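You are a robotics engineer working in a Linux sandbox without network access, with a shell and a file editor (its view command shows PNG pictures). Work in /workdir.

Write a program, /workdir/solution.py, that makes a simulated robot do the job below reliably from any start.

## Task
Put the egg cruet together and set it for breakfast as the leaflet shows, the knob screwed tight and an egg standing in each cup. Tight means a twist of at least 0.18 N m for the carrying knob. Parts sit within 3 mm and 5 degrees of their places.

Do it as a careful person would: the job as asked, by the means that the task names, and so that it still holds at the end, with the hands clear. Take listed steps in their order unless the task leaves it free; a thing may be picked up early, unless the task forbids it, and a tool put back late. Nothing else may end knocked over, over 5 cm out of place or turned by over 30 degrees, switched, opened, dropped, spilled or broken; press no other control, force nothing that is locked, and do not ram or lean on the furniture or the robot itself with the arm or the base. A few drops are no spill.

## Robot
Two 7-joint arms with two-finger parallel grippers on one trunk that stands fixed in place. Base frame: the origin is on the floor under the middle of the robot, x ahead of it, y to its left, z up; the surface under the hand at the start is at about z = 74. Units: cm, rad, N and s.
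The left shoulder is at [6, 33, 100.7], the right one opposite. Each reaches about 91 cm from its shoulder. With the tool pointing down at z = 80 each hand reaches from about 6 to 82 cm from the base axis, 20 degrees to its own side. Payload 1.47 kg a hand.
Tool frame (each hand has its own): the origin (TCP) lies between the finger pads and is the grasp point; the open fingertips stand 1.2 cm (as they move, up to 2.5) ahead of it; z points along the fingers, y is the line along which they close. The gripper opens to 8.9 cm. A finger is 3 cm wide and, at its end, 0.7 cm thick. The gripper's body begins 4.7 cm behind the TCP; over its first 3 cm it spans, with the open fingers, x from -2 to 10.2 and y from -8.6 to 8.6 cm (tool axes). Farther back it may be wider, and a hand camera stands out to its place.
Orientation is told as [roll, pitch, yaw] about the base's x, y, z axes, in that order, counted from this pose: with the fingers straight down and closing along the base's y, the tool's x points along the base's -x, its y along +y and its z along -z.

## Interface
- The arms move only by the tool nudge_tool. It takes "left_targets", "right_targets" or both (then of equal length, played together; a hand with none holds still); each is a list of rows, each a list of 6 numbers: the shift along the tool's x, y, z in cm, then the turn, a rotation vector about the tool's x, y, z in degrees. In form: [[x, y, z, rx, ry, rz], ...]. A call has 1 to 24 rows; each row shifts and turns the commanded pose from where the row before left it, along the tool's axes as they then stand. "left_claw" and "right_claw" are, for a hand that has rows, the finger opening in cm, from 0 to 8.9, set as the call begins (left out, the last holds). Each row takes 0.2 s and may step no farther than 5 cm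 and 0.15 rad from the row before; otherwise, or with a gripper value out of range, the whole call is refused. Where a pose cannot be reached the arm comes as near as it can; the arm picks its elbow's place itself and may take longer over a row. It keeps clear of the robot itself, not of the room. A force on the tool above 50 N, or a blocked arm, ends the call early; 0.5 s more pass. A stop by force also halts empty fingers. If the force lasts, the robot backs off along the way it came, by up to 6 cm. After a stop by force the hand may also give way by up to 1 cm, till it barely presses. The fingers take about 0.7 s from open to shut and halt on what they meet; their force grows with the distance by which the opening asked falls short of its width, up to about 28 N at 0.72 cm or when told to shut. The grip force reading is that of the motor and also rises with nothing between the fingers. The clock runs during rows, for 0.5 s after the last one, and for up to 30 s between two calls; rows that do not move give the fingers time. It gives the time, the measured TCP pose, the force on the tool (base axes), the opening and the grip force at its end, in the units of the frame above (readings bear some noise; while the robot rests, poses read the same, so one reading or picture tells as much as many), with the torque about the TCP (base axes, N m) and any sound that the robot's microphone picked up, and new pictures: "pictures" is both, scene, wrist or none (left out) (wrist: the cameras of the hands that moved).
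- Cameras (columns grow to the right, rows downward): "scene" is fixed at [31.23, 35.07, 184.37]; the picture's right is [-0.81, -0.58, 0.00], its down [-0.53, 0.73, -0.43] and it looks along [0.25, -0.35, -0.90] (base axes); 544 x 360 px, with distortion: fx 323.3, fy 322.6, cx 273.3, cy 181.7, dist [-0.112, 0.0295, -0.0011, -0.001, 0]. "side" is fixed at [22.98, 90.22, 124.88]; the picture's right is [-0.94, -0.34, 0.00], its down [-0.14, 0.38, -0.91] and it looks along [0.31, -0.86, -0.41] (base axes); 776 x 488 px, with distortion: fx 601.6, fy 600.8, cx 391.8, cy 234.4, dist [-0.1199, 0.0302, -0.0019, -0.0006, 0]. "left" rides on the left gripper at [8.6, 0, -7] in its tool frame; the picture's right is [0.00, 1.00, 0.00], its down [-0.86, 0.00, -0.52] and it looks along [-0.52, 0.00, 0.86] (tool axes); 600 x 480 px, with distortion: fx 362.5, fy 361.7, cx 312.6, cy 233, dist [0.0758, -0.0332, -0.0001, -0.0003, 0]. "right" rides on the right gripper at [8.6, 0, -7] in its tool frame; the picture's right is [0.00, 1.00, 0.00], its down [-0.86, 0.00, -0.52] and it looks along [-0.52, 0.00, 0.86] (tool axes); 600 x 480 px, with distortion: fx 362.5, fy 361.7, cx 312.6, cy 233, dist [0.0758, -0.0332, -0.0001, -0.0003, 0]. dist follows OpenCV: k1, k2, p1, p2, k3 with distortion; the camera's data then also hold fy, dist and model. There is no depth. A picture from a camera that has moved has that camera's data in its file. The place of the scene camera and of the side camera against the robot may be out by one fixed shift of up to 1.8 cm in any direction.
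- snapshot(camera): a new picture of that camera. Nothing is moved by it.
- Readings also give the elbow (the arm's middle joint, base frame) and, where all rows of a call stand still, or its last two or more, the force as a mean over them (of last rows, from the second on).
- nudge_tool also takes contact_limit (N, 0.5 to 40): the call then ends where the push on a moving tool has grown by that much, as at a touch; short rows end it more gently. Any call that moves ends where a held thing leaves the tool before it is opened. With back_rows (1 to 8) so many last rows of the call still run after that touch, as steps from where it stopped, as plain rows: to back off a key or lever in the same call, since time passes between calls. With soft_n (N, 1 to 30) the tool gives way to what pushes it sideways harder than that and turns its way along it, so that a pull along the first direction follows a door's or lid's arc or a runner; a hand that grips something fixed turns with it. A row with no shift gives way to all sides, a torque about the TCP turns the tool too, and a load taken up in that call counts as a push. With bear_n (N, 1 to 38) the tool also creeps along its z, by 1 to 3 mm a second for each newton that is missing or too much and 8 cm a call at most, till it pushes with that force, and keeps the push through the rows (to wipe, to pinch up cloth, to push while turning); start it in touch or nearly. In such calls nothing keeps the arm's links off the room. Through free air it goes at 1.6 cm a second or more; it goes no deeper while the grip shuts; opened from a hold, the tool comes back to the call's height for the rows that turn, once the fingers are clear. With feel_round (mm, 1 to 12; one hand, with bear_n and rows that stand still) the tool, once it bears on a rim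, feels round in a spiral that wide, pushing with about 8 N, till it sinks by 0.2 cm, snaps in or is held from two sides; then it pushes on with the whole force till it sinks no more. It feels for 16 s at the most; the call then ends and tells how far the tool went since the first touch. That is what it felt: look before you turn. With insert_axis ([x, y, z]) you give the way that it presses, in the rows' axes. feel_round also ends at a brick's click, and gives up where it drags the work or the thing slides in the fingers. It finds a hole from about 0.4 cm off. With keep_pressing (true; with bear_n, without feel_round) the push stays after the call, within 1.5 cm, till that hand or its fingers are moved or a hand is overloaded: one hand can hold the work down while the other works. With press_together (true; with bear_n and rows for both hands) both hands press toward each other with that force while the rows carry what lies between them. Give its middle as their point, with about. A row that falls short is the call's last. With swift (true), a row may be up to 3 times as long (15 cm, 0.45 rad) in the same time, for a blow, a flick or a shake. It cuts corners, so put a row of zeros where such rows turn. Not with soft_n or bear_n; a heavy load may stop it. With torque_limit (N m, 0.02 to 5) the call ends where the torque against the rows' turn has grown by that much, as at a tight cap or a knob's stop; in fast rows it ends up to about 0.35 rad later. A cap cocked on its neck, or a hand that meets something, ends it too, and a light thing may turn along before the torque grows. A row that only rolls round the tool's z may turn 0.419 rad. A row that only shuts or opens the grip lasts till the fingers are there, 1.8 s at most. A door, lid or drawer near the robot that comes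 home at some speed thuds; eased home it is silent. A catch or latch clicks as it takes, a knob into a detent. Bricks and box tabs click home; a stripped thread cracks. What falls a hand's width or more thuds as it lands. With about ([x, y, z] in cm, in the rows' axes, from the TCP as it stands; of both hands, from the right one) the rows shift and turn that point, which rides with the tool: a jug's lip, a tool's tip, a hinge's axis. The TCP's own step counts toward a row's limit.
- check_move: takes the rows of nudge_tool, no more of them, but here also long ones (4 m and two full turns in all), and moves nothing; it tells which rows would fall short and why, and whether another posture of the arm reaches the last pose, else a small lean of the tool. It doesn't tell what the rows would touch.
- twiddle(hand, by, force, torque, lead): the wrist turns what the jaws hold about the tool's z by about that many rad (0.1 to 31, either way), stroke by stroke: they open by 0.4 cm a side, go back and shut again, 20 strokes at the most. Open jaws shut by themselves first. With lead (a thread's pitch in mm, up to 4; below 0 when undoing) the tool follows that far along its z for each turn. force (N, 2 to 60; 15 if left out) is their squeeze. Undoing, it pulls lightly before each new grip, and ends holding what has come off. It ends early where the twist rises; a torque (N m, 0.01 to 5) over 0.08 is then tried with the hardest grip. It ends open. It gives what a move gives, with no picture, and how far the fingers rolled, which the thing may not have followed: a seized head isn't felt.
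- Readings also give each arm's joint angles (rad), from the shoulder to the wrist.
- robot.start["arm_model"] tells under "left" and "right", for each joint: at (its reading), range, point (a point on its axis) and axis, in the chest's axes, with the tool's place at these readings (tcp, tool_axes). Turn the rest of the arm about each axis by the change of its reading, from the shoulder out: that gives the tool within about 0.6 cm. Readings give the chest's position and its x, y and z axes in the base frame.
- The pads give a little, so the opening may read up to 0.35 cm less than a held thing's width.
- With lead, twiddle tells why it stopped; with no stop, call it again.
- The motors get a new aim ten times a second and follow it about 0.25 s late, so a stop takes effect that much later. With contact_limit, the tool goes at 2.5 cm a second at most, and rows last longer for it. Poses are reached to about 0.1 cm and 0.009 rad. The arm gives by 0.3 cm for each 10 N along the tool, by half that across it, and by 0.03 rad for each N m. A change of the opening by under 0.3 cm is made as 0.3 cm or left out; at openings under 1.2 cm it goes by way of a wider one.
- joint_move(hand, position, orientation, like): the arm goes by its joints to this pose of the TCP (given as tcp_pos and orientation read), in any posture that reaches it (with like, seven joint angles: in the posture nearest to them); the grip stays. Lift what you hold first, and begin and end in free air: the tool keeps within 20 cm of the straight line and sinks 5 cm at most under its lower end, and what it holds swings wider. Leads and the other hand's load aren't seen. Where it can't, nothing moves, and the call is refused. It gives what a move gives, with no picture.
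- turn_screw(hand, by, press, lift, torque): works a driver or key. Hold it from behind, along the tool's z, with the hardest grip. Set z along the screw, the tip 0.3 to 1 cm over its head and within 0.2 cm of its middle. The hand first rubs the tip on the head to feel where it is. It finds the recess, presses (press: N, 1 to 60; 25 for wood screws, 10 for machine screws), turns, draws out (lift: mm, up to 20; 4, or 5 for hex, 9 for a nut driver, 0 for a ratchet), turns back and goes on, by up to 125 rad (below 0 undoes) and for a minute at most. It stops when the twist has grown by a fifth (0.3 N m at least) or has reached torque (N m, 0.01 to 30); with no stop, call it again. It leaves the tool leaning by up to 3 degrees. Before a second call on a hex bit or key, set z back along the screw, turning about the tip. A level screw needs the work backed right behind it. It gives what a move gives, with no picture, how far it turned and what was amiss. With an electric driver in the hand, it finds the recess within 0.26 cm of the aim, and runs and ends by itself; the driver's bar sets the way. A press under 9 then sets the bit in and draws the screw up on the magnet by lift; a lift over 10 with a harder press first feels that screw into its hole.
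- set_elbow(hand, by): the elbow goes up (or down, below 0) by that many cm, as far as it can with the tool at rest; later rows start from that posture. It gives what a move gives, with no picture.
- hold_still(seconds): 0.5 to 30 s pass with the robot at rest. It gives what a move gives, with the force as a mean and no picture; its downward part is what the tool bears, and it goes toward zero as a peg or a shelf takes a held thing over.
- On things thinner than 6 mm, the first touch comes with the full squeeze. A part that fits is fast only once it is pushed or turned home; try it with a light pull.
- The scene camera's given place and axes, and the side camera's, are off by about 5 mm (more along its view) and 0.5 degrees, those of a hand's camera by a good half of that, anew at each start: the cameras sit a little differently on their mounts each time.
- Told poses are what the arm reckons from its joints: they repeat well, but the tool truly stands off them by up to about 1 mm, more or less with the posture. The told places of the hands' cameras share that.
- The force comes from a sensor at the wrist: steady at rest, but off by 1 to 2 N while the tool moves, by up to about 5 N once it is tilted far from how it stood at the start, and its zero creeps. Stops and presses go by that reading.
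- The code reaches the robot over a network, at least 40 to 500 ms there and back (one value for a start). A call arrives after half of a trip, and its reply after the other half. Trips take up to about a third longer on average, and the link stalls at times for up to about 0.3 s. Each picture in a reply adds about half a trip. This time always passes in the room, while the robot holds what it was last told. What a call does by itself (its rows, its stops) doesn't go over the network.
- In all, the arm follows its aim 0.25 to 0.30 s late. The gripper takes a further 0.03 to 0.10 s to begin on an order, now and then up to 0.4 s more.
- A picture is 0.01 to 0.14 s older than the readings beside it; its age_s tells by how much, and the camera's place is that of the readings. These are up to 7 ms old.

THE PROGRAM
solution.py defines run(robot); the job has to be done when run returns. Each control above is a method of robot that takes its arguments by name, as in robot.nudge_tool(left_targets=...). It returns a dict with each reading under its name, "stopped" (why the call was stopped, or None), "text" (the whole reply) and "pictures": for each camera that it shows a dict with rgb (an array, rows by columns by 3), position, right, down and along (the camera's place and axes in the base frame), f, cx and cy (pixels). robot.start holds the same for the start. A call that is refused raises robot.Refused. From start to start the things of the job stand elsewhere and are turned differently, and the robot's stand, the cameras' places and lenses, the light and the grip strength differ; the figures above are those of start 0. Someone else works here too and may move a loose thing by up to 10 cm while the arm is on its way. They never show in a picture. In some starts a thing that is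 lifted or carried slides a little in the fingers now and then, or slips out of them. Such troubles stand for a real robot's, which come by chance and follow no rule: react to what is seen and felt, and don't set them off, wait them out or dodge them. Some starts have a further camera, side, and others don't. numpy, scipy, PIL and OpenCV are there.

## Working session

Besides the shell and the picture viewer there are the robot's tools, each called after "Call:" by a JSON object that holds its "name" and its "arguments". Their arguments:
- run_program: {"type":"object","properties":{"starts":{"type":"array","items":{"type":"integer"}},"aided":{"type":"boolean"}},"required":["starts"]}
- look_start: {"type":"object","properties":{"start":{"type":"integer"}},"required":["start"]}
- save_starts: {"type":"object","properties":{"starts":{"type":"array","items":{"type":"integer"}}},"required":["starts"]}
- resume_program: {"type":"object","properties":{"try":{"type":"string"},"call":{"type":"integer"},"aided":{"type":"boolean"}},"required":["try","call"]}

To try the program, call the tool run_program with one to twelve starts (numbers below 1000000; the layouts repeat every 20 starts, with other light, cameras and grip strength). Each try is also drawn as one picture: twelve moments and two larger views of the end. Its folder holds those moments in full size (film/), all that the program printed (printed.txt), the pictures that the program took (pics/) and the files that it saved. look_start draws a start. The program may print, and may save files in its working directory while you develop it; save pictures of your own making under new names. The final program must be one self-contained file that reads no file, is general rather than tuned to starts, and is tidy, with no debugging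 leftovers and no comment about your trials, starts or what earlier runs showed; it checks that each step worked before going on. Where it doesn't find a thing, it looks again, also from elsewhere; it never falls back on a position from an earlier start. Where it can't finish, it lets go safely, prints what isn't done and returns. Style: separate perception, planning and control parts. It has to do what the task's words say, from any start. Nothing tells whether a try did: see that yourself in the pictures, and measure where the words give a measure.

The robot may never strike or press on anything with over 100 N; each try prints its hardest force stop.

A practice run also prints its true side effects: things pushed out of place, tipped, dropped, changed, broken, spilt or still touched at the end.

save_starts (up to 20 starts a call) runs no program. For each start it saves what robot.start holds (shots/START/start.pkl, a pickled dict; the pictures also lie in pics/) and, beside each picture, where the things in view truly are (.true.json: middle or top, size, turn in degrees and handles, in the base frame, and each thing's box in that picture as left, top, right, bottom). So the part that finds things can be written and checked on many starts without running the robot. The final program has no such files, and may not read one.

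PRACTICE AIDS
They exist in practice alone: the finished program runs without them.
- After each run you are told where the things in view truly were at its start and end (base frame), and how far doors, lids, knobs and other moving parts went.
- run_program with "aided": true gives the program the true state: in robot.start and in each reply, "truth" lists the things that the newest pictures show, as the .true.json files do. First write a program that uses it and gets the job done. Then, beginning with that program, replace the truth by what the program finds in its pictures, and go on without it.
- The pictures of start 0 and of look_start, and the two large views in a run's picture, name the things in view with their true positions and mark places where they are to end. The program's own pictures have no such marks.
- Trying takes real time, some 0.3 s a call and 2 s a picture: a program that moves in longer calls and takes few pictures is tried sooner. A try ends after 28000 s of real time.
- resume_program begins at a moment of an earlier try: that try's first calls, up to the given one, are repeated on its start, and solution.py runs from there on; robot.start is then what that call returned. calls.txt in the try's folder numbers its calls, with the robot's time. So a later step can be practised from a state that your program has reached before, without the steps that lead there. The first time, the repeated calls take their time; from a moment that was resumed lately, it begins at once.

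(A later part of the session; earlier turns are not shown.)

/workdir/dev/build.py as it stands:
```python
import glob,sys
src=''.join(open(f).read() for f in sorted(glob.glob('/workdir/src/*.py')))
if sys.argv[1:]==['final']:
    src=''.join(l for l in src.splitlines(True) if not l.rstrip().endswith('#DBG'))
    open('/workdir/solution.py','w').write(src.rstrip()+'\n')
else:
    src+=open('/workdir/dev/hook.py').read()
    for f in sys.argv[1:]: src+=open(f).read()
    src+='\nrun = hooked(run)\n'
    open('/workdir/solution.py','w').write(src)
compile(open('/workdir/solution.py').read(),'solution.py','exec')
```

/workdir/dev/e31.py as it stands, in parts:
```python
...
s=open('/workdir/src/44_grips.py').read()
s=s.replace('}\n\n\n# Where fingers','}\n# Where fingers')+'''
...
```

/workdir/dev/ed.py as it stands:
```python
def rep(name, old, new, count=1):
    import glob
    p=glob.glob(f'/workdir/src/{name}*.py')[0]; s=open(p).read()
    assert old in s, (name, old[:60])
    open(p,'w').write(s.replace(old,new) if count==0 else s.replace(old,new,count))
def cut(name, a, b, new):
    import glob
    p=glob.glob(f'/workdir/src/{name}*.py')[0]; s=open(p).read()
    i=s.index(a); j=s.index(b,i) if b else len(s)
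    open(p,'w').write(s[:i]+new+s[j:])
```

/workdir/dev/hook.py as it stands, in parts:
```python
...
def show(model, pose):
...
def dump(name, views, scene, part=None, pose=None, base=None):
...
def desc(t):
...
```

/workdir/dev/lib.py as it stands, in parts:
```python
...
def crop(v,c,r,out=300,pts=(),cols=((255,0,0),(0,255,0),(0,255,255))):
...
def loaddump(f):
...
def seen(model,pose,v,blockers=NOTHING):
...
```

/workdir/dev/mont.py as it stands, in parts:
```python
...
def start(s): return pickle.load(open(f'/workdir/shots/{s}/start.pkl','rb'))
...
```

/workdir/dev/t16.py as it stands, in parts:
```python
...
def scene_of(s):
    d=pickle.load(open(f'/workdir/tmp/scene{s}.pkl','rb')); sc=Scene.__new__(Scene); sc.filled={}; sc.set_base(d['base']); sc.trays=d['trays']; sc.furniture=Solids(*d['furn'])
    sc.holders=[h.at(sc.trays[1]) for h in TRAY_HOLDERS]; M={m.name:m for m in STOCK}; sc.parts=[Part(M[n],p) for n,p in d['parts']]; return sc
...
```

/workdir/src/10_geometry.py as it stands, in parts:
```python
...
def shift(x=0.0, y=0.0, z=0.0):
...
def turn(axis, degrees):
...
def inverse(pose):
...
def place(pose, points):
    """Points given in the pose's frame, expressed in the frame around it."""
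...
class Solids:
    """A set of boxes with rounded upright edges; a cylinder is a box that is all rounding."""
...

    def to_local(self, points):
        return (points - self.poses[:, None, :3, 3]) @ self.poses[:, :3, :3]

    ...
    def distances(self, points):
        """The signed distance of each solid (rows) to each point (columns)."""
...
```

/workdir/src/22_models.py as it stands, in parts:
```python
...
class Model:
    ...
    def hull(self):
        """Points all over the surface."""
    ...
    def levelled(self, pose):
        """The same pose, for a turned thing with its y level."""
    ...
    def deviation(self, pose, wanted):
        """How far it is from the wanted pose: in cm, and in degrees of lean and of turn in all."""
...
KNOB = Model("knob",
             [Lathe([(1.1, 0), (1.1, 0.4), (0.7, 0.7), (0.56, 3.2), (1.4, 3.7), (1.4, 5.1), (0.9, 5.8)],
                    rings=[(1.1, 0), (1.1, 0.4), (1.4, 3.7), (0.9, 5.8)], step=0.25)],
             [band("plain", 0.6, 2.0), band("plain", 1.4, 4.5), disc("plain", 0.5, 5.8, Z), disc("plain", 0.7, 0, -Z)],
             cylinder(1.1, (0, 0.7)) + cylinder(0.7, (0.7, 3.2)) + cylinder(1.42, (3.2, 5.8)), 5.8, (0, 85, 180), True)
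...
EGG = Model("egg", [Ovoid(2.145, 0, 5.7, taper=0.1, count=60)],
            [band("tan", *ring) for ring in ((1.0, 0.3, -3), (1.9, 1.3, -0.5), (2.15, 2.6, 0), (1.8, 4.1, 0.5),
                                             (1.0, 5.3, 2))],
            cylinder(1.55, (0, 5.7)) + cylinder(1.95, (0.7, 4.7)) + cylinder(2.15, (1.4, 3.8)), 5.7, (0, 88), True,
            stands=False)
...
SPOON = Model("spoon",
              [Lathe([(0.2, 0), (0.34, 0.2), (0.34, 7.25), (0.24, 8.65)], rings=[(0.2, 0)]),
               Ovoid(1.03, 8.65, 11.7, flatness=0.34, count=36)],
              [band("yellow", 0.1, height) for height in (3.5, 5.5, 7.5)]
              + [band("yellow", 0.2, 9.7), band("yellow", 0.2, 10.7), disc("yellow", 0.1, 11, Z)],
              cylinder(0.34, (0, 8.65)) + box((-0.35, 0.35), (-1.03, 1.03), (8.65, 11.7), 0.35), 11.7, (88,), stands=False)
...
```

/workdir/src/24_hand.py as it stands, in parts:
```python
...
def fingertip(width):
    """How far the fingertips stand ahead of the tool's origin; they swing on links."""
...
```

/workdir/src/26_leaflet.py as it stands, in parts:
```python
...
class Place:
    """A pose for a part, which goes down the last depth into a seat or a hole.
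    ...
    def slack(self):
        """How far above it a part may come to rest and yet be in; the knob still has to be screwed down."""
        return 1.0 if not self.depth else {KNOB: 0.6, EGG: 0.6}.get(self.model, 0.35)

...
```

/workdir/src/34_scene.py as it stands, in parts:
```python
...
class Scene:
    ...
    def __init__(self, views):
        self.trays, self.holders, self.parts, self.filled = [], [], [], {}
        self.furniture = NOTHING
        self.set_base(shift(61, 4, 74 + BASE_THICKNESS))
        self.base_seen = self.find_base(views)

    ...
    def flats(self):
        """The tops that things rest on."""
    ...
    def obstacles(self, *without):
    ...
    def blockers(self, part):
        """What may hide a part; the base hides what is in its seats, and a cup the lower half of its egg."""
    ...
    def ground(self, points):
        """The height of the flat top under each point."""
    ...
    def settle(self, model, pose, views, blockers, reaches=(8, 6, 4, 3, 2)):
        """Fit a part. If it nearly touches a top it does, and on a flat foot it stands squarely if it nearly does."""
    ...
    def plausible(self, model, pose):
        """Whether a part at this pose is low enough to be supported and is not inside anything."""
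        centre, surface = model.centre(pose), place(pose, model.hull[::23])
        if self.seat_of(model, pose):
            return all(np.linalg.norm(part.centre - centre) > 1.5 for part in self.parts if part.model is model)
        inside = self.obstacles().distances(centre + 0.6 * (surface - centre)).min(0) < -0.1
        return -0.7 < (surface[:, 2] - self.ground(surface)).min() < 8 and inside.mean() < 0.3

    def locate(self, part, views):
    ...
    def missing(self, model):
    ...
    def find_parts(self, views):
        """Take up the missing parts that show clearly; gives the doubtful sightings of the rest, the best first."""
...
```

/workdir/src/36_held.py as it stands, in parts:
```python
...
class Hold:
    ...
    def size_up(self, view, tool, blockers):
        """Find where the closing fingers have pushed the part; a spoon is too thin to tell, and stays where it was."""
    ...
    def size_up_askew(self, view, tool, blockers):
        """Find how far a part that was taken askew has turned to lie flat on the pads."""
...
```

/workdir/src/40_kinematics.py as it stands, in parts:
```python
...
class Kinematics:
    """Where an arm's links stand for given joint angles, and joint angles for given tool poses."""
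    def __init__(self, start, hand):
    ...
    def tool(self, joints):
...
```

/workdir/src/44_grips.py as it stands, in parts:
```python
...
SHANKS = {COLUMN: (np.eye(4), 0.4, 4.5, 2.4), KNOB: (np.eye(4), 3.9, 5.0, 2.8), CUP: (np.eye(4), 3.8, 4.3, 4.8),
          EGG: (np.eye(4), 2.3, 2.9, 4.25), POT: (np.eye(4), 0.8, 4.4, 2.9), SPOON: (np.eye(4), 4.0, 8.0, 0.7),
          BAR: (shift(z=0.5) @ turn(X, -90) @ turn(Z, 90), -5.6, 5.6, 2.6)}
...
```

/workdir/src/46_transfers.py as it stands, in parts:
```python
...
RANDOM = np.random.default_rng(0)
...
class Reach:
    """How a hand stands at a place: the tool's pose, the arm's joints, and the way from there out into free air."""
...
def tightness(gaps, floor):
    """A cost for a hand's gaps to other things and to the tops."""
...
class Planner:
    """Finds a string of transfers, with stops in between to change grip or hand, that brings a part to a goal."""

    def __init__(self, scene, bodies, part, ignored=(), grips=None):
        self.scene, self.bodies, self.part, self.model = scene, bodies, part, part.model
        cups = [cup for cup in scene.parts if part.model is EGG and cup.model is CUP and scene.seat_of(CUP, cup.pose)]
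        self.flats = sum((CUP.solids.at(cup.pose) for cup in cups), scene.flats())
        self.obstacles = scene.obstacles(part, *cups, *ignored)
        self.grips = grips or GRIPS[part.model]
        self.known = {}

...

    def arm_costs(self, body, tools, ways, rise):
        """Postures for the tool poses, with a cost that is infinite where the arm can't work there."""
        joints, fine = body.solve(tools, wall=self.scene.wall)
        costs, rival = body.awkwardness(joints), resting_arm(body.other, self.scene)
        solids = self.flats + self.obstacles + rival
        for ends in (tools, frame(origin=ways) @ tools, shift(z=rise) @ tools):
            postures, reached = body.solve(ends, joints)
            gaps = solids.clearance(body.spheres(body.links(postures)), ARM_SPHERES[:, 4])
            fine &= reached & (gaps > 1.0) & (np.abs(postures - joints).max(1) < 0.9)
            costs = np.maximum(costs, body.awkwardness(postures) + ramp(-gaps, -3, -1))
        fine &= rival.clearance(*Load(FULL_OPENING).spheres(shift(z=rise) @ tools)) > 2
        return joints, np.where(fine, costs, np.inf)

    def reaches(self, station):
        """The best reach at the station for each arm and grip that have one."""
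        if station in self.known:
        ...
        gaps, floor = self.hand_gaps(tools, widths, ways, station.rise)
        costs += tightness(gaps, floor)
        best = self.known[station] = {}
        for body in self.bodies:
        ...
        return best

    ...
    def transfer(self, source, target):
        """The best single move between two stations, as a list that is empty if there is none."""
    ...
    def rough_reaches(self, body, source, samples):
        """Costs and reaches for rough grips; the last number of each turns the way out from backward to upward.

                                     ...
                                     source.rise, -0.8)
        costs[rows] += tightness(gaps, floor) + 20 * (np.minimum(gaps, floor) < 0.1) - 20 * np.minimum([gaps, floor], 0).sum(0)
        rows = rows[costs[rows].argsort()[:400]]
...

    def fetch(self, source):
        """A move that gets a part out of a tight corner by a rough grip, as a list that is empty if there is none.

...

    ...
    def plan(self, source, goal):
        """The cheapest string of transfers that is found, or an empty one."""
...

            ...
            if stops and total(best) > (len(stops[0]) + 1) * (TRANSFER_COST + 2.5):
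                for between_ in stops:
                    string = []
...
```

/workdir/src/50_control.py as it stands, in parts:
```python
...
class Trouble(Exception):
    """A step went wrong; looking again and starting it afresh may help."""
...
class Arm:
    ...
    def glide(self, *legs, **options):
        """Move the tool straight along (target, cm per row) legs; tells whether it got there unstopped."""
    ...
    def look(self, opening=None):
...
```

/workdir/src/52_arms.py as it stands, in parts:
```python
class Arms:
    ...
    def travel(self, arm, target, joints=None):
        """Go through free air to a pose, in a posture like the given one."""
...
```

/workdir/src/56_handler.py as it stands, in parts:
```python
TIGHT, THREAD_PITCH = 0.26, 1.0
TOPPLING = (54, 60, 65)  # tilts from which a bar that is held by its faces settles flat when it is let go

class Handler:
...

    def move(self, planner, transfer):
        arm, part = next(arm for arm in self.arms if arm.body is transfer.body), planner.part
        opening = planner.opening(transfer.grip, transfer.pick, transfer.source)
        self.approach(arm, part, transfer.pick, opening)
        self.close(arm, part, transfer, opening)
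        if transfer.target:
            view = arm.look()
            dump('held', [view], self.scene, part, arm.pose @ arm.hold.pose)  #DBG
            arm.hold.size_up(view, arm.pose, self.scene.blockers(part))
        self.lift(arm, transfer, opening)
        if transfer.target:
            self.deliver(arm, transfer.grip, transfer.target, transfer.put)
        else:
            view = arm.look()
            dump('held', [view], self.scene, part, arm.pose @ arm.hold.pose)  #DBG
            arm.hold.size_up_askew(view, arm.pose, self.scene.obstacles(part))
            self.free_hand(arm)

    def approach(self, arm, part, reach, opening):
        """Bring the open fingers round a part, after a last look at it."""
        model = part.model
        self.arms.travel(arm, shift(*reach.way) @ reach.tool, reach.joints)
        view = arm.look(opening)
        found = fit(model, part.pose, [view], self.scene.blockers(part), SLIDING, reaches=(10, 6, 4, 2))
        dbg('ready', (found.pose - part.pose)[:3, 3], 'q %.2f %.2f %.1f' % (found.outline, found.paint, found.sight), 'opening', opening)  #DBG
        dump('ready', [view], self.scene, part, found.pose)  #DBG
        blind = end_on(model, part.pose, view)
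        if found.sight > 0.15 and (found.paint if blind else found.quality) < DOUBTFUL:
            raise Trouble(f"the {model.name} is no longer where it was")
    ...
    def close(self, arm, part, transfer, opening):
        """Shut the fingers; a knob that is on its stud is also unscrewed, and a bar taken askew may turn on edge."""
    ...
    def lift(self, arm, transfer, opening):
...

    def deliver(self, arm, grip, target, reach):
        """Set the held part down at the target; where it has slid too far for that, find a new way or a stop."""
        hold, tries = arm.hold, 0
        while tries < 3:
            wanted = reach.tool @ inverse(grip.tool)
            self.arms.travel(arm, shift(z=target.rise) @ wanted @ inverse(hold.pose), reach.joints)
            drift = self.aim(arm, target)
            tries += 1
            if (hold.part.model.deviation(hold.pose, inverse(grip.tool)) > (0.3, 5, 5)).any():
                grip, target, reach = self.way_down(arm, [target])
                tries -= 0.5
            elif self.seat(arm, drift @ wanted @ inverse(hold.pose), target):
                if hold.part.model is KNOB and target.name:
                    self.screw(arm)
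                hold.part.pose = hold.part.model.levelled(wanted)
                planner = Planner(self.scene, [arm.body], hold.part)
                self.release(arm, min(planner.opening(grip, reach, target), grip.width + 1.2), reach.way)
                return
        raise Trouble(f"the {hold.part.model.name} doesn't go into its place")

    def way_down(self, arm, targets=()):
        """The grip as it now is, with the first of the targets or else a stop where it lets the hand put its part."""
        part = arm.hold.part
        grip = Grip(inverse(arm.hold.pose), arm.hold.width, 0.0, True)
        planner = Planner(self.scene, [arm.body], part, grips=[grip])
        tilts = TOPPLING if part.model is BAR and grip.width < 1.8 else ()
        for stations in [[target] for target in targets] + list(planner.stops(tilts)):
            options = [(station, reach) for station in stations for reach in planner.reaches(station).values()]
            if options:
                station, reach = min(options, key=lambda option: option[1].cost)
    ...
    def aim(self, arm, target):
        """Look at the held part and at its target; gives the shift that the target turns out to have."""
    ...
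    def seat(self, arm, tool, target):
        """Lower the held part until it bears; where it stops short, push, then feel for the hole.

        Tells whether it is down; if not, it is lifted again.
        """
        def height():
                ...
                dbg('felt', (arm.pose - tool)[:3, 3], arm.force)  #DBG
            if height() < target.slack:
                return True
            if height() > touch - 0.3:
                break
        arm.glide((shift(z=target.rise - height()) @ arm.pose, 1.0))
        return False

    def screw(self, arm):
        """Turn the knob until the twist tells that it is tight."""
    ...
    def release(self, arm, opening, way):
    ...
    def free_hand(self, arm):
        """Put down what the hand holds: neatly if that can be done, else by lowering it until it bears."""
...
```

View /workdir/runs/020_start12/film.png

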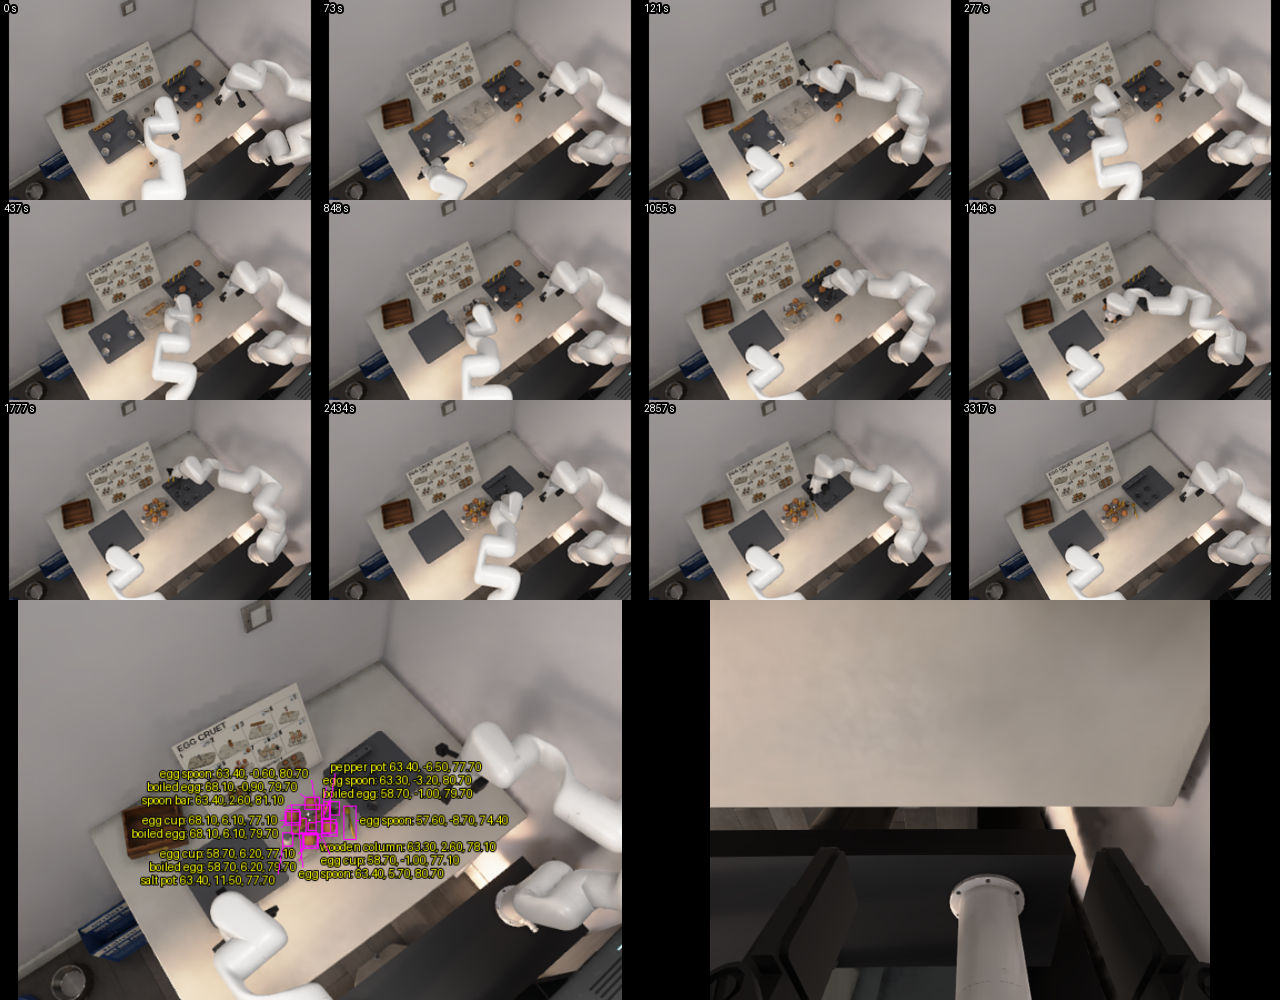

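```bash
cd /workdir/dev; cat > t31.py <<'EOF'
exec(open('/workdir/dev/lib.py').read())
import time
views,sc,part,d=loaddump('/workdir/runs/020_start12/d989_inspect.pkl')
pose=shift(57.7,-8.6,74.4)@turn(Z,-23)@turn(Y,88)@shift(z=-5.85)
ims=[]
for flip in (0,180):
    p=shift(57.7,-8.6,74.4)@turn(Z,-23+flip)@turn(Y,88)@shift(z=-5.85)
    f=sc.settle(SPOON,p,views,sc.blockers(None)); s=place(f.pose,SPOON.hull[::23])
    print(show(SPOON,f.pose),f.outline,f.paint,f.sight,sc.plausible(SPOON,f.pose),(s[:,2]-sc.ground(s)).min(),sc.flats().distances(s).min())
    ims+=[crop(v,(57.7,-8.6,74.4),8,400,[seen(SPOON,f.pose,v,sc.blockers(None))]) for v in views]
cv2.imwrite('/workdir/tmp/a.png',np.vstack([np.hstack(ims[:2]),np.hstack(ims[2:])])[...,::-1])
EOF
python t31.py; cd ..; W=200 dev/lg 020_start10 130 480 | grep -v "confirm\|drift\| base \|LOOK\|tour a" | head -50
```

```text
[57.71 -8.6  74.47] t91 h-23 0.7879681313040021 0.9604767397154941 1.9081632653061225 False -1.434174590923547 -0.1066066066602005
[57.78 -8.64 74.48] t89 h157 0.4198496372897573 0.9418736383442265 1.92 False -1.3860357731238224 -0.04885321911546159
130 locate column [58.53 12.48 78.16] t0 h20 q 0.77 0.91 1.8 ERR [0.13 -0.02 0.06] tt 0
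130 deviation column [0.07 0.06 0.06] [0.02 -0.06 -0.]
135 locate spoon bar [72.52 48.73 75.23] t36 h3 q 0.83 1.00 2.0 ERR [0.12 0.13 0.03] tt 35
135 plan spoon bar ['L:5.9(t16>0)@t999 fetch']
139 ready [-0.01 -0.03 -0.] q 0.71 1.00 1.0 opening 6.65
143 askew 1.00 [0.64 65.36 66.55] q 0.95 0.84 0.5 [72.38 49.02 80.33] t98 h-21 ERR [0.08 -0.08 -0.17] tt 99
143 free_hand there is no way to put the spoon bar down
155 locate spoon bar [43.78 27.27 75.34] t89 h-21 q 0.81 1.00 2.0 ERR [0.08 -0.03 0.04] tt 90
155 plan spoon bar ['L:2.5(t4>0)@t999 fetch']
157 ready [0.01 -0.01 -0.] q 0.74 1.00 1.0 opening 3.69
161 askew 1.00 [0.52 4.68 4.89] q 0.93 0.78 0.4 [43.74 27.19 79.87] t94 h-19 ERR [0.04 -0.11 -0.23] tt 94
161 way down [43.52 26.04 75.43] t65 h180 1.58
165 follow spoon bar [-0.02 -0. -0.01 -0.02 -0. -0.01] [0.25 -0.42 -0.03] q 0.94 0.45 still 0.93 was 0.93 
165 aim ERR [-0.02 0.14 -0.24] tt 66
167 lowered [0. 0.08 -0.09] [-0.5 0.3 0.1] 1.00
174 tipped [42.97 26.04 75.43] t85 h179 0.51 [43.13 26.05 75.34] t90 h-1 0.84
174 locate spoon bar [43.13 26.05 75.34] t90 h-1 q 0.84 1.00 2.0 ERR [0.13 0.05 0.04] tt 90
174 plan spoon bar ['L:2.5(t5>0)@t999 fetch']
176 ready [-0.03 0.11 -0.] q 0.72 0.54 1.0 opening 3.65
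180 askew 1.00 [0.03 5.54 5.64] q 0.96 0.40 0.4 [43.08 26.15 80.33] t95 h-1 ERR [0.08 0.15 -0.07] tt 85
180 way down [43.52 26.04 75.43] t65 h180 1.59
182 follow spoon bar [-0.01 0. -0.01 -0.01 0. -0.01] [0.01 0.25 -0.05] q 0.93 0.41 still 0.93 was 0.93 
182 aim ERR [0.11 0.12 -0.02] tt 65
184 lowered [-0.02 0.04 -0.01] [-0.2 0.6 0.3] 1.00
191 tipped [44.59 25.92 74.69] t49 h179 0.38 [44.29 25.98 74.53] t0 h134 0.89
191 locate spoon bar [44.29 25.98 74.53] t0 h134 q 0.89 1.00 2.0 ERR [0.09 -0.02 0.03] tt 0
191 plan spoon bar ['L:0.0+0.7+1.1(t0>0)']
193 ready [0.01 -0.01 -0.] q 0.88 0.80 1.0 opening 5.00
194 met [0.04 0.01 0.39] [-1.1 -0.3 1.8]
195 TROUBLE the fingers met something on the way to the spoon bar
258 locate cup [53.57 39.01 76.99] t0 h127 q 0.77 0.94 2.0 ERR [0.07 -0.09 -0.11] tt 0
262 locate cup [60.45 45.24 76.99] t0 h-15 q 0.79 0.93 2.0 ERR [0.05 0.04 -0.11] tt 0
262 gone []
266 locate spoon bar [44.32 26.01 74.53] t0 h-154 q 0.84 1.00 2.0 ERR [0.12 0.01 0.03] tt 0
266 plan spoon bar ['L:0.0+0.7+1.1(t0>0)']
270 ready [-0.04 -0.03 -0.] q 0.89 0.79 1.0 opening 5.00
271 met [-0.05 -0.02 0.4] [-1.6 0.3 0.8]
272 TROUBLE the fingers met something on the way to the spoon bar
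337 locate cup [61.54 33.68 77.] t0 h-92 q 0.75 0.92 2.0 ERR [0.04 0.08 -0.1] tt 0
337 gone []
341 locate spoon bar [44.3 25.99 74.53] t0 h-168 q 0.82 1.00 2.0 ERR [0.1 -0.01 0.03] tt 0
341 plan spoon bar ['L:0.0+0.7+1.1(t0>0)']
344 ready [0. -0.02 -0.] q 0.88 0.80 1.0 opening 5.00
345 met [0.1 -0.08 0.29] [-0.5 0.3 4.2]
346 TROUBLE the fingers met something on the way to the spoon bar
404 gone []
410 locate spoon bar [44.31 25.98 74.53] t0 h176 q 0.84 0.83 2.0 ERR [0.11 -0.02 0.03] tt 0
410 plan spoon bar ['L:0.0+0.7+1.1(t0>0)']
416 ready [-0.02 0. -0.] q 0.88 0.82 1.0 opening 5.00
419 held 2.60 [-0.03 0. -0.] q 0.78 0.37 0.8 ERR [0.06 0.03 -0.01] tt 0
```

View /workdir/tmp/a.png

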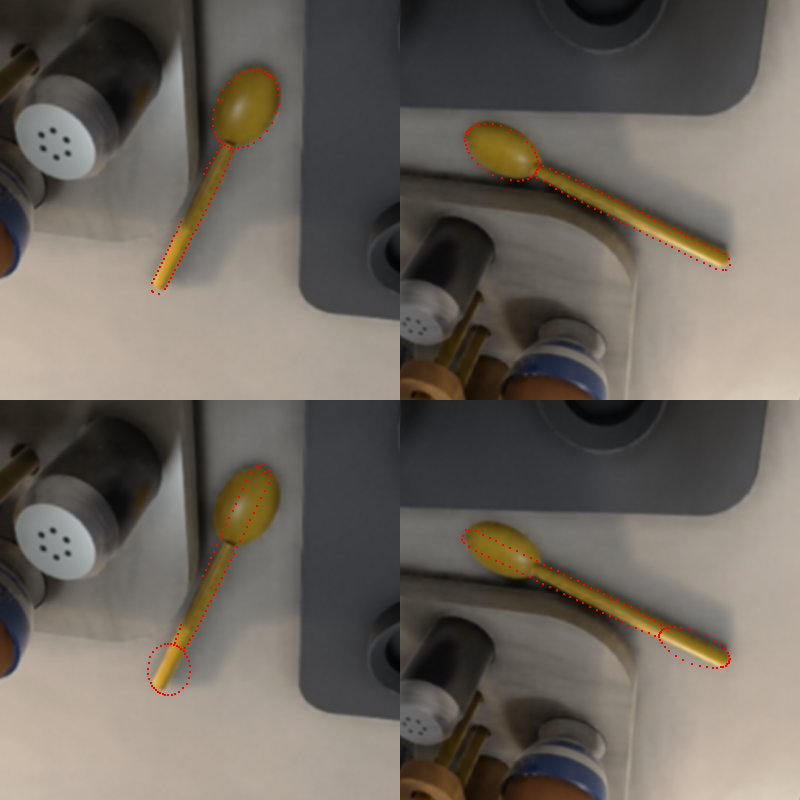

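```bash
cd /workdir; f() { n=$(grep "$2" runs/$1/log.txt | head -1 | sed 's/^\[\([0-9]*\) .*/\1/'); echo "== $1 @$n"; W=170 dev/lg $1 $((n-$3)) $((n+$4)) | grep -v "confirm\|drift\| base \|LOOK\|tour a\|tipped"; }; f 020_start10 "SLIP" 16 75; f 020_start9 "not where it was" 8 75;  f 020_start8 "not where it was" 8 75; f 020_start19 "not where it was" 18 75; f 019_start11 "not where it was" 8 75
```

```text
== 020_start10 @535
524 locate cup [62.99 8.19 77.11] t0 h-113 q 0.74 0.92 1.7 ERR [0.09 -0.01 0.01] tt 0
524 deviation cup 1 [0.07 0.03 0.03] [0.07 -0.01 -0.]
528 locate cup [60.51 45.34 77.] t0 h-87 q 0.75 0.94 2.0 ERR [0.11 0.14 -0.1] tt 0
528 plan cup 2 ['L:0.4+0.0+0.4(t7>7)']
531 ready [-0.04 -0.14 0.] q 0.76 0.89 1.0 opening 7.30
534 held 4.88 [-0.03 -0. 0.] q 0.73 0.78 1.0 ERR [0.05 -0. -0.08] tt 0
535 >> 6 : the held thing left the tool | 
535 SLIP 4.88 0.28 [60.72 45.21 83.18]
535 TROUBLE the cup slipped out of the fingers
598 gone []
604 locate cup [61.55 33.68 77.] t0 h-82 q 0.74 0.95 2.0 ERR [0.05 0.08 -0.1] tt 0
604 plan cup 2 ['L:0.4+0.0+0.4(t8>7)']
607 ready [-0.05 -0.1 0.] q 0.73 0.95 1.0 opening 7.30
610 held 4.80 [-0.07 -0.01 0.01] q 0.65 0.90 1.0 ERR [-0.03 0.04 -0.13] tt 0
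== 020_start9 @226
221 locate knob [57.83 -2.8 84.34] t1 h31 q 0.58 0.97 2.0 
221 deviation knob [0.21 0.57 0.57] [-0.06 -0.04 -0.19]
226 locate cup [52.54 32.79 77.57] t32 h-33 q 0.42 0.67 2.0 ERR [-0.76 0.39 0.47] tt 0
226 TROUBLE the cup is not where it was
293 locate cup [52.9 32.6 76.99] t19 h-49 q 0.38 0.71 2.0 ERR [-0.4 0.2 -0.11] tt 0
293 gone [('cup', '[54.41 35.1 77.01] t0 h-47')]
297 locate cup [53.23 32.21 77.01] t0 h-101 q 0.71 0.81 2.0 ERR [-0.07 -0.19 -0.09] tt 0
297 plan cup 1 ['L:0.0+0.0+1.9(t0>0)']
299 ready [0.02 0.02 0.] q 0.74 0.79 1.0 opening 7.30
== 020_start8 @290
283 locate cup [53.49 -5.9 77.14] t0 h161 q 0.81 0.93 1.7 ERR [-0.11 0.1 0.04] tt 0
283 deviation cup 3 [0.05 0.07 0.07] [-0.02 -0.04 0.]
290 locate cup [74.32 16.02 77.66] t37 h146 q 0.16 0.66 2.0 ERR [5.92 -4.88 0.56] tt 0
290 TROUBLE the cup is not where it was
358 locate cup [70.95 14.05 77.66] t33 h160 q 0.17 0.64 2.0 ERR [2.55 -6.85 0.56] tt 0
358 gone [('cup', '[72.11 15.68 77.1] t0 h148')]
364 locate cup [68.35 21.14 77.11] t0 h-143 q 0.79 1.00 2.0 ERR [-0.05 0.24 0.01] tt 0
364 plan cup 4 ['L:0.4+0.0+0.5(t0>0)']
== 020_start19 @520
502 >> 2 : sank | the left : [-0.18, 0.12, -0.64]
502 felt [-0.16 0.12 0.43] [0.4 0.1 0.5]
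503 lowered [-0.1 0.14 0.41] [0.3 0. 0.7] 2.83
504 pushed [-0.08 0.14 0.4] [-1.6 0.7 5.7]
505 >> nudge_tool None | the left : [-0.2, 0.04, -0.09]
505 felt [-0.29 0.19 0.32] [-0.3 -2.3 2.7]
513 locate pot [63.38 11.49 77.7] t0 h-89 q 0.73 1.00 1.6 ERR [0.18 -0.11 -0.] tt 0
513 deviation salt pot [0.08 0.04 0.04] [0.08 0.03 0.]
513 pots [np.float32(0.12229822), np.float32(1.0251663)]
520 locate pot [60.42 -35.39 77.46] t24 h114 q 0.21 1.00 2.0 ERR [1.52 -5.39 -0.24] tt 0
520 TROUBLE the pot is not where it was
586 locate pot [58.96 -33.37 78.13] t73 h68 q 0.21 1.00 2.0 ERR [0.06 -3.37 0.43] tt 0
586 gone [('pot', '[60.49 -35.2 77.57] t0 h122')]
586 pots [np.float32(0.09809487), np.float32(1.0251663)]
590 locate pot [58.92 -30.14 77.58] t0 h151 q 0.68 1.00 2.0 ERR [0.02 -0.14 -0.12] tt 0
590 plan pepper pot ['R:0.0+0.0+0.2(t0>0)']
592 ready [-0.04 0.12 -0.] q 0.60 1.00 1.0 opening 5.30
595 held 2.87 [-0.14 -0.02 -0.] q 0.67 1.00 0.6 ERR [-0.14 -0.07 -0.13] tt 0
== 019_start11 @453
449 locate cup [62.48 11.48 77.34] t0 h53 q 0.82 0.96 1.7 ERR [-0.22 -0.02 0.24] tt 0
449 deviation cup 2 [0.01 0.03 0.03] [-0. -0.01 -0.]
453 locate cup [52.47 30.65 78.45] t9 h-23 q 0.11 0.36 2.0 ERR [-0.33 3.05 1.35] tt 0
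453 TROUBLE the cup is not where it was
521 locate cup [53.39 30.72 77.1] t8 h-135 q 0.13 0.50 2.0 ERR [0.59 3.12 0.] tt 0
521 gone [('cup', '[52.28 32.64 77.38] t0 h70')]
528 locate cup [52.57 27.66 77.38] t0 h-108 q 0.73 0.99 2.0 ERR [-0.23 0.06 0.28] tt 0
528 plan cup 3 ['L:0.0+0.0+0.4(t7>8)']
```

```bash
cd /workdir; cp -r src bak/src_c6c; cat > /tmp/e4.py <<'EOF'
exec(open('/workdir/dev/ed.py').read())
rep('34', '''        return -0.7 < (surface[:, 2] - self.ground(surface)).min() < 8 and inside.mean() < 0.3
''', '''        height = (surface[:, 2] - self.ground(surface)).min()
        sunk = height < -0.7 and self.flats().distances(surface).min() < -0.4
        return height < 8 and not sunk and inside.mean() < 0.3
''')
rep('10', '''    def to_local(self''', '''    def widened(self, margin):
        return Solids(self.poses, self.halves + (margin, margin, 0), self.roundings + margin)

    def to_local(self''')
rep('46', 'for cup in cups), scene.flats())', 'for cup in cups), scene.flats().widened(0.35))')
rep('46', 'def __init__(self, scene, bodies, part, ignored=(), grips=None):', 'def __init__(self, scene, bodies, part, grips=None):')
rep('46', 'scene.obstacles(part, *cups, *ignored)', 'scene.obstacles(part, *cups)')
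rep('26', '''        """How far above it a part may come to rest and yet be in; the knob still has to be screwed down."""
        return 1.0 if not self.depth else {KNOB: 0.6, EGG: 0.6}.get(self.model, 0.35)''', '''        """How far above it a part may seem to come to rest and yet be in; the knob still has to be screwed down."""
        return 0.55 if self.depth else 1.0''')
# snags
rep('34', '''        self.trays, self.holders, self.parts, self.filled = [], [], [], {}
''', '''        self.trays, self.holders, self.parts, self.filled = [], [], [], {}
        self.snags = []  # tool poses at which taking or placing a part went wrong
''')
rep('46', '''    def arm_costs(self''', '''    def snag_costs(self, tools):
        """A cost for putting the fingers just where they have failed before."""
        costs = np.zeros(len(tools))
        for snag in self.scene.snags:
            way = inverse(snag) @ tools
            costs += 2.5 * ((np.linalg.norm(way[:, :3, 3], axis=1) < 0.8) & (way[:, 2, 2] > 0.98) & (way[:, 1, 1] ** 2 > 0.95))
        return costs

    def arm_costs(self''')
rep('46', '''        costs += tightness(gaps, floor)
''', '''        costs += tightness(gaps, floor) + self.snag_costs(tools)
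''')
cut('46', '''        costs[rows] += tightness(gaps, floor) + 20''', '    def fetch(self', '''        overlap = -np.minimum([gaps, floor], 0).sum(0)
        costs[rows] += tightness(gaps, floor) + self.snag_costs(tools[rows]) \\
            + 20 * (np.minimum(gaps, floor) < 0.1) + 20 * overlap
        rows = rows[costs[rows].argsort()[:400]]
        joints, strains = self.arm_costs(body, tools[rows], ways[rows], source.rise) if len(rows) else ((), ())
        options = [(Reach(costs[row] + strain, tools[row], posture, ways[row]), extras[row], samples[row])
                   for row, posture, strain in zip(rows, joints, strains) if np.isfinite(strain)]
        return sorted(options, key=lambda option: option[0].cost)

''')
rep('46', 'between_', 'waits', 0)
cut('56', '    def move(self', '    def approach(self', '''    def move(self, planner, transfer):
        arm = next(arm for arm in self.arms if arm.body is transfer.body)
        try:
            self.take(arm, planner, transfer)
        except Trouble:
            self.scene.snags.append(transfer.pick.tool)
            raise
        if transfer.target:
            self.deliver(arm, transfer.grip, transfer.target, transfer.put)
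        else:
            self.free_hand(arm)

    def take(self, arm, planner, transfer):
        """Pick a part up and see how it lies in the hand; one taken askew settles only once it is lifted."""
        part, opening = planner.part, planner.opening(transfer.grip, transfer.pick, transfer.source)
        self.approach(arm, part, transfer.pick, opening)
        self.close(arm, part, transfer, opening)
        if transfer.target:
            view = arm.look()
            dump('held', [view], self.scene, part, arm.pose @ arm.hold.pose)  #DBG
            arm.hold.size_up(view, arm.pose, self.scene.blockers(part))
        self.lift(arm, transfer, opening)
        if not transfer.target:
            view = arm.look()
            dump('held', [view], self.scene, part, arm.pose @ arm.hold.pose)  #DBG
            arm.hold.size_up_askew(view, arm.pose, self.scene.obstacles(part))

''')
cut('56', '    def deliver(self', '    def way_down(self', '''    def deliver(self, arm, grip, target, reach):
        """Set the held part down at the target; where it has slid too far for that, find a new way or a stop.

        A part that again stops a little short may just sit lower in the fingers than it seems, and is let go there.
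        """
        hold, model, failures = arm.hold, arm.hold.part.model, 0
        for _ in range(6):
            wanted = reach.tool @ inverse(grip.tool)
            self.arms.travel(arm, shift(z=target.rise) @ wanted @ inverse(hold.pose), reach.joints)
            drift = self.aim(arm, target)
            if (model.deviation(hold.pose, inverse(grip.tool)) > (0.3, 5, 5)).any():
                grip, target, reach = self.way_down(arm, [target])
                continue
            short = self.seat(arm, drift @ wanted @ inverse(hold.pose), target)
            if short < (1.3 if failures and model is not KNOB else target.slack):
                if model is KNOB and target.name:
                    self.screw(arm)
                hold.part.pose = model.levelled(wanted)
                planner = Planner(self.scene, [arm.body], hold.part)
                self.release(arm, min(planner.opening(grip, reach, target), grip.width + 1.2), reach.way)
                return
            arm.glide((shift(z=target.rise - short) @ arm.pose, 1.0))
            failures += 1
            if failures == 3:
                break
        self.scene.snags.append(reach.tool)
        raise Trouble(f"the {model.name} doesn't go into its place")

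''')
rep('56', '''        """Lower the held part until it bears; where it stops short, push, then feel for the hole.

        Tells whether it is down; if not, it is lifted again.
        """''', '''        """Lower the held part until it bears, if need be push and feel for the hole; gives how far it stays short."""''')
rep('56', '''            if height() < target.slack:
                return True
            if height() > touch - 0.3:
                break
        arm.glide((shift(z=target.rise - height()) @ arm.pose, 1.0))
        return False
''', '''            if height() < target.slack or height() > touch - 0.3:
                break
        return height()
''')
rep('56', 'TOPPLING = (54, 60, 65)', 'TOPPLING = (53, 58)')
EOF
python /tmp/e4.py; sed -i 's/sc.filled={};/sc.filled={}; sc.snags=[];/' dev/lib.py dev/t16.py; cd dev; python build.py; python chk.py; cat > t32.py <<'EOF'
exec(open('/workdir/dev/lib.py').read())
import time
views,sc,part,d=loaddump('/workdir/runs/020_start12/d989_inspect.pkl')
sc.parts=[p for p in sc.parts]; print(sc.missing(SPOON))
r=sc.find_parts(views)
p=sc.parts[-1]
st=start(12); bodies=[Kinematics(st,h) for h in ('left','right')]; bodies[0].other,bodies[1].other=bodies[::-1]
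t0=time.time(); print([desc(t) for t in Planner(sc,bodies,p).plan(Place(SPOON,p.pose),sc.places[-1])],time.time()-t0)
EOF
python t32.py
```

```text
unused sys
unused _PICS
unused _D
unused _NAMES
1
found spoon [57.71 -8.6  74.47] t91 h-23 q 0.75 ERR [0.11 0.1  0.07] truth tilt 90
[] 4.697927951812744
```

```bash
cd /workdir; sed -i 's/SPOON: (np.eye(4), 4.0, 8.0, 0.7)/SPOON: (np.eye(4), 1.0, 8.4, 0.7)/' src/44_grips.py; cd dev; python t32.py; cat >> t32.py <<'EOF'
pl=Planner(sc,bodies,p)
for t in pl.fetch(Place(SPOON,p.pose)): print(t.pick.cost, t.pick.tool.round(2), place(t.grip.tool,fingertip(.7)*Z))
_, first, last, width = SHANKS[SPOON]
limits = np.array([(first, last), (-180, 180), (-25, 25), (-180, 180), (-1.2, 1.2), (0.1, 1.2), (0, 1)])
for b in bodies:
    o=pl.rough_reaches(b,Place(SPOON,p.pose),RANDOM.uniform(*limits.T,(20000,7))); print(len(o),[round(x[0].cost,1) for x in o[:8]])
EOF
python t32.py
```

```text
1
found spoon [57.71 -8.6  74.47] t91 h-23 q 0.75 ERR [0.11 0.1  0.07] truth tilt 90
['L:2.2(t3>0)@t999 fetch'] 9.454108953475952
1
found spoon [57.71 -8.6  74.47] t91 h-23 q 0.75 ERR [0.11 0.1  0.07] truth tilt 90
['L:2.2(t3>0)@t999 fetch'] 9.356145143508911
2.2367479412694675 [[ 0.94 -0.34  0.01 52.79]
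 [-0.34 -0.94 -0.01 -6.49]
 [ 0.02  0.   -1.   76.91]
 [ 0.    0.    0.    1.  ]] [ 0.108 -0.05   0.539]
216 [np.float64(26.2), np.float64(26.4), np.float64(28.6), np.float64(29.3), np.float64(29.6), np.float64(30.9), np.float64(31.0), np.float64(31.4)]
349 [np.float64(25.6), np.float64(26.8), np.float64(27.6), np.float64(28.1), np.float64(28.5), np.float64(28.9), np.float64(29.0), np.float64(29.7)]
```

```bash
cd /workdir/dev; python build.py
```

```text
(no output)
```

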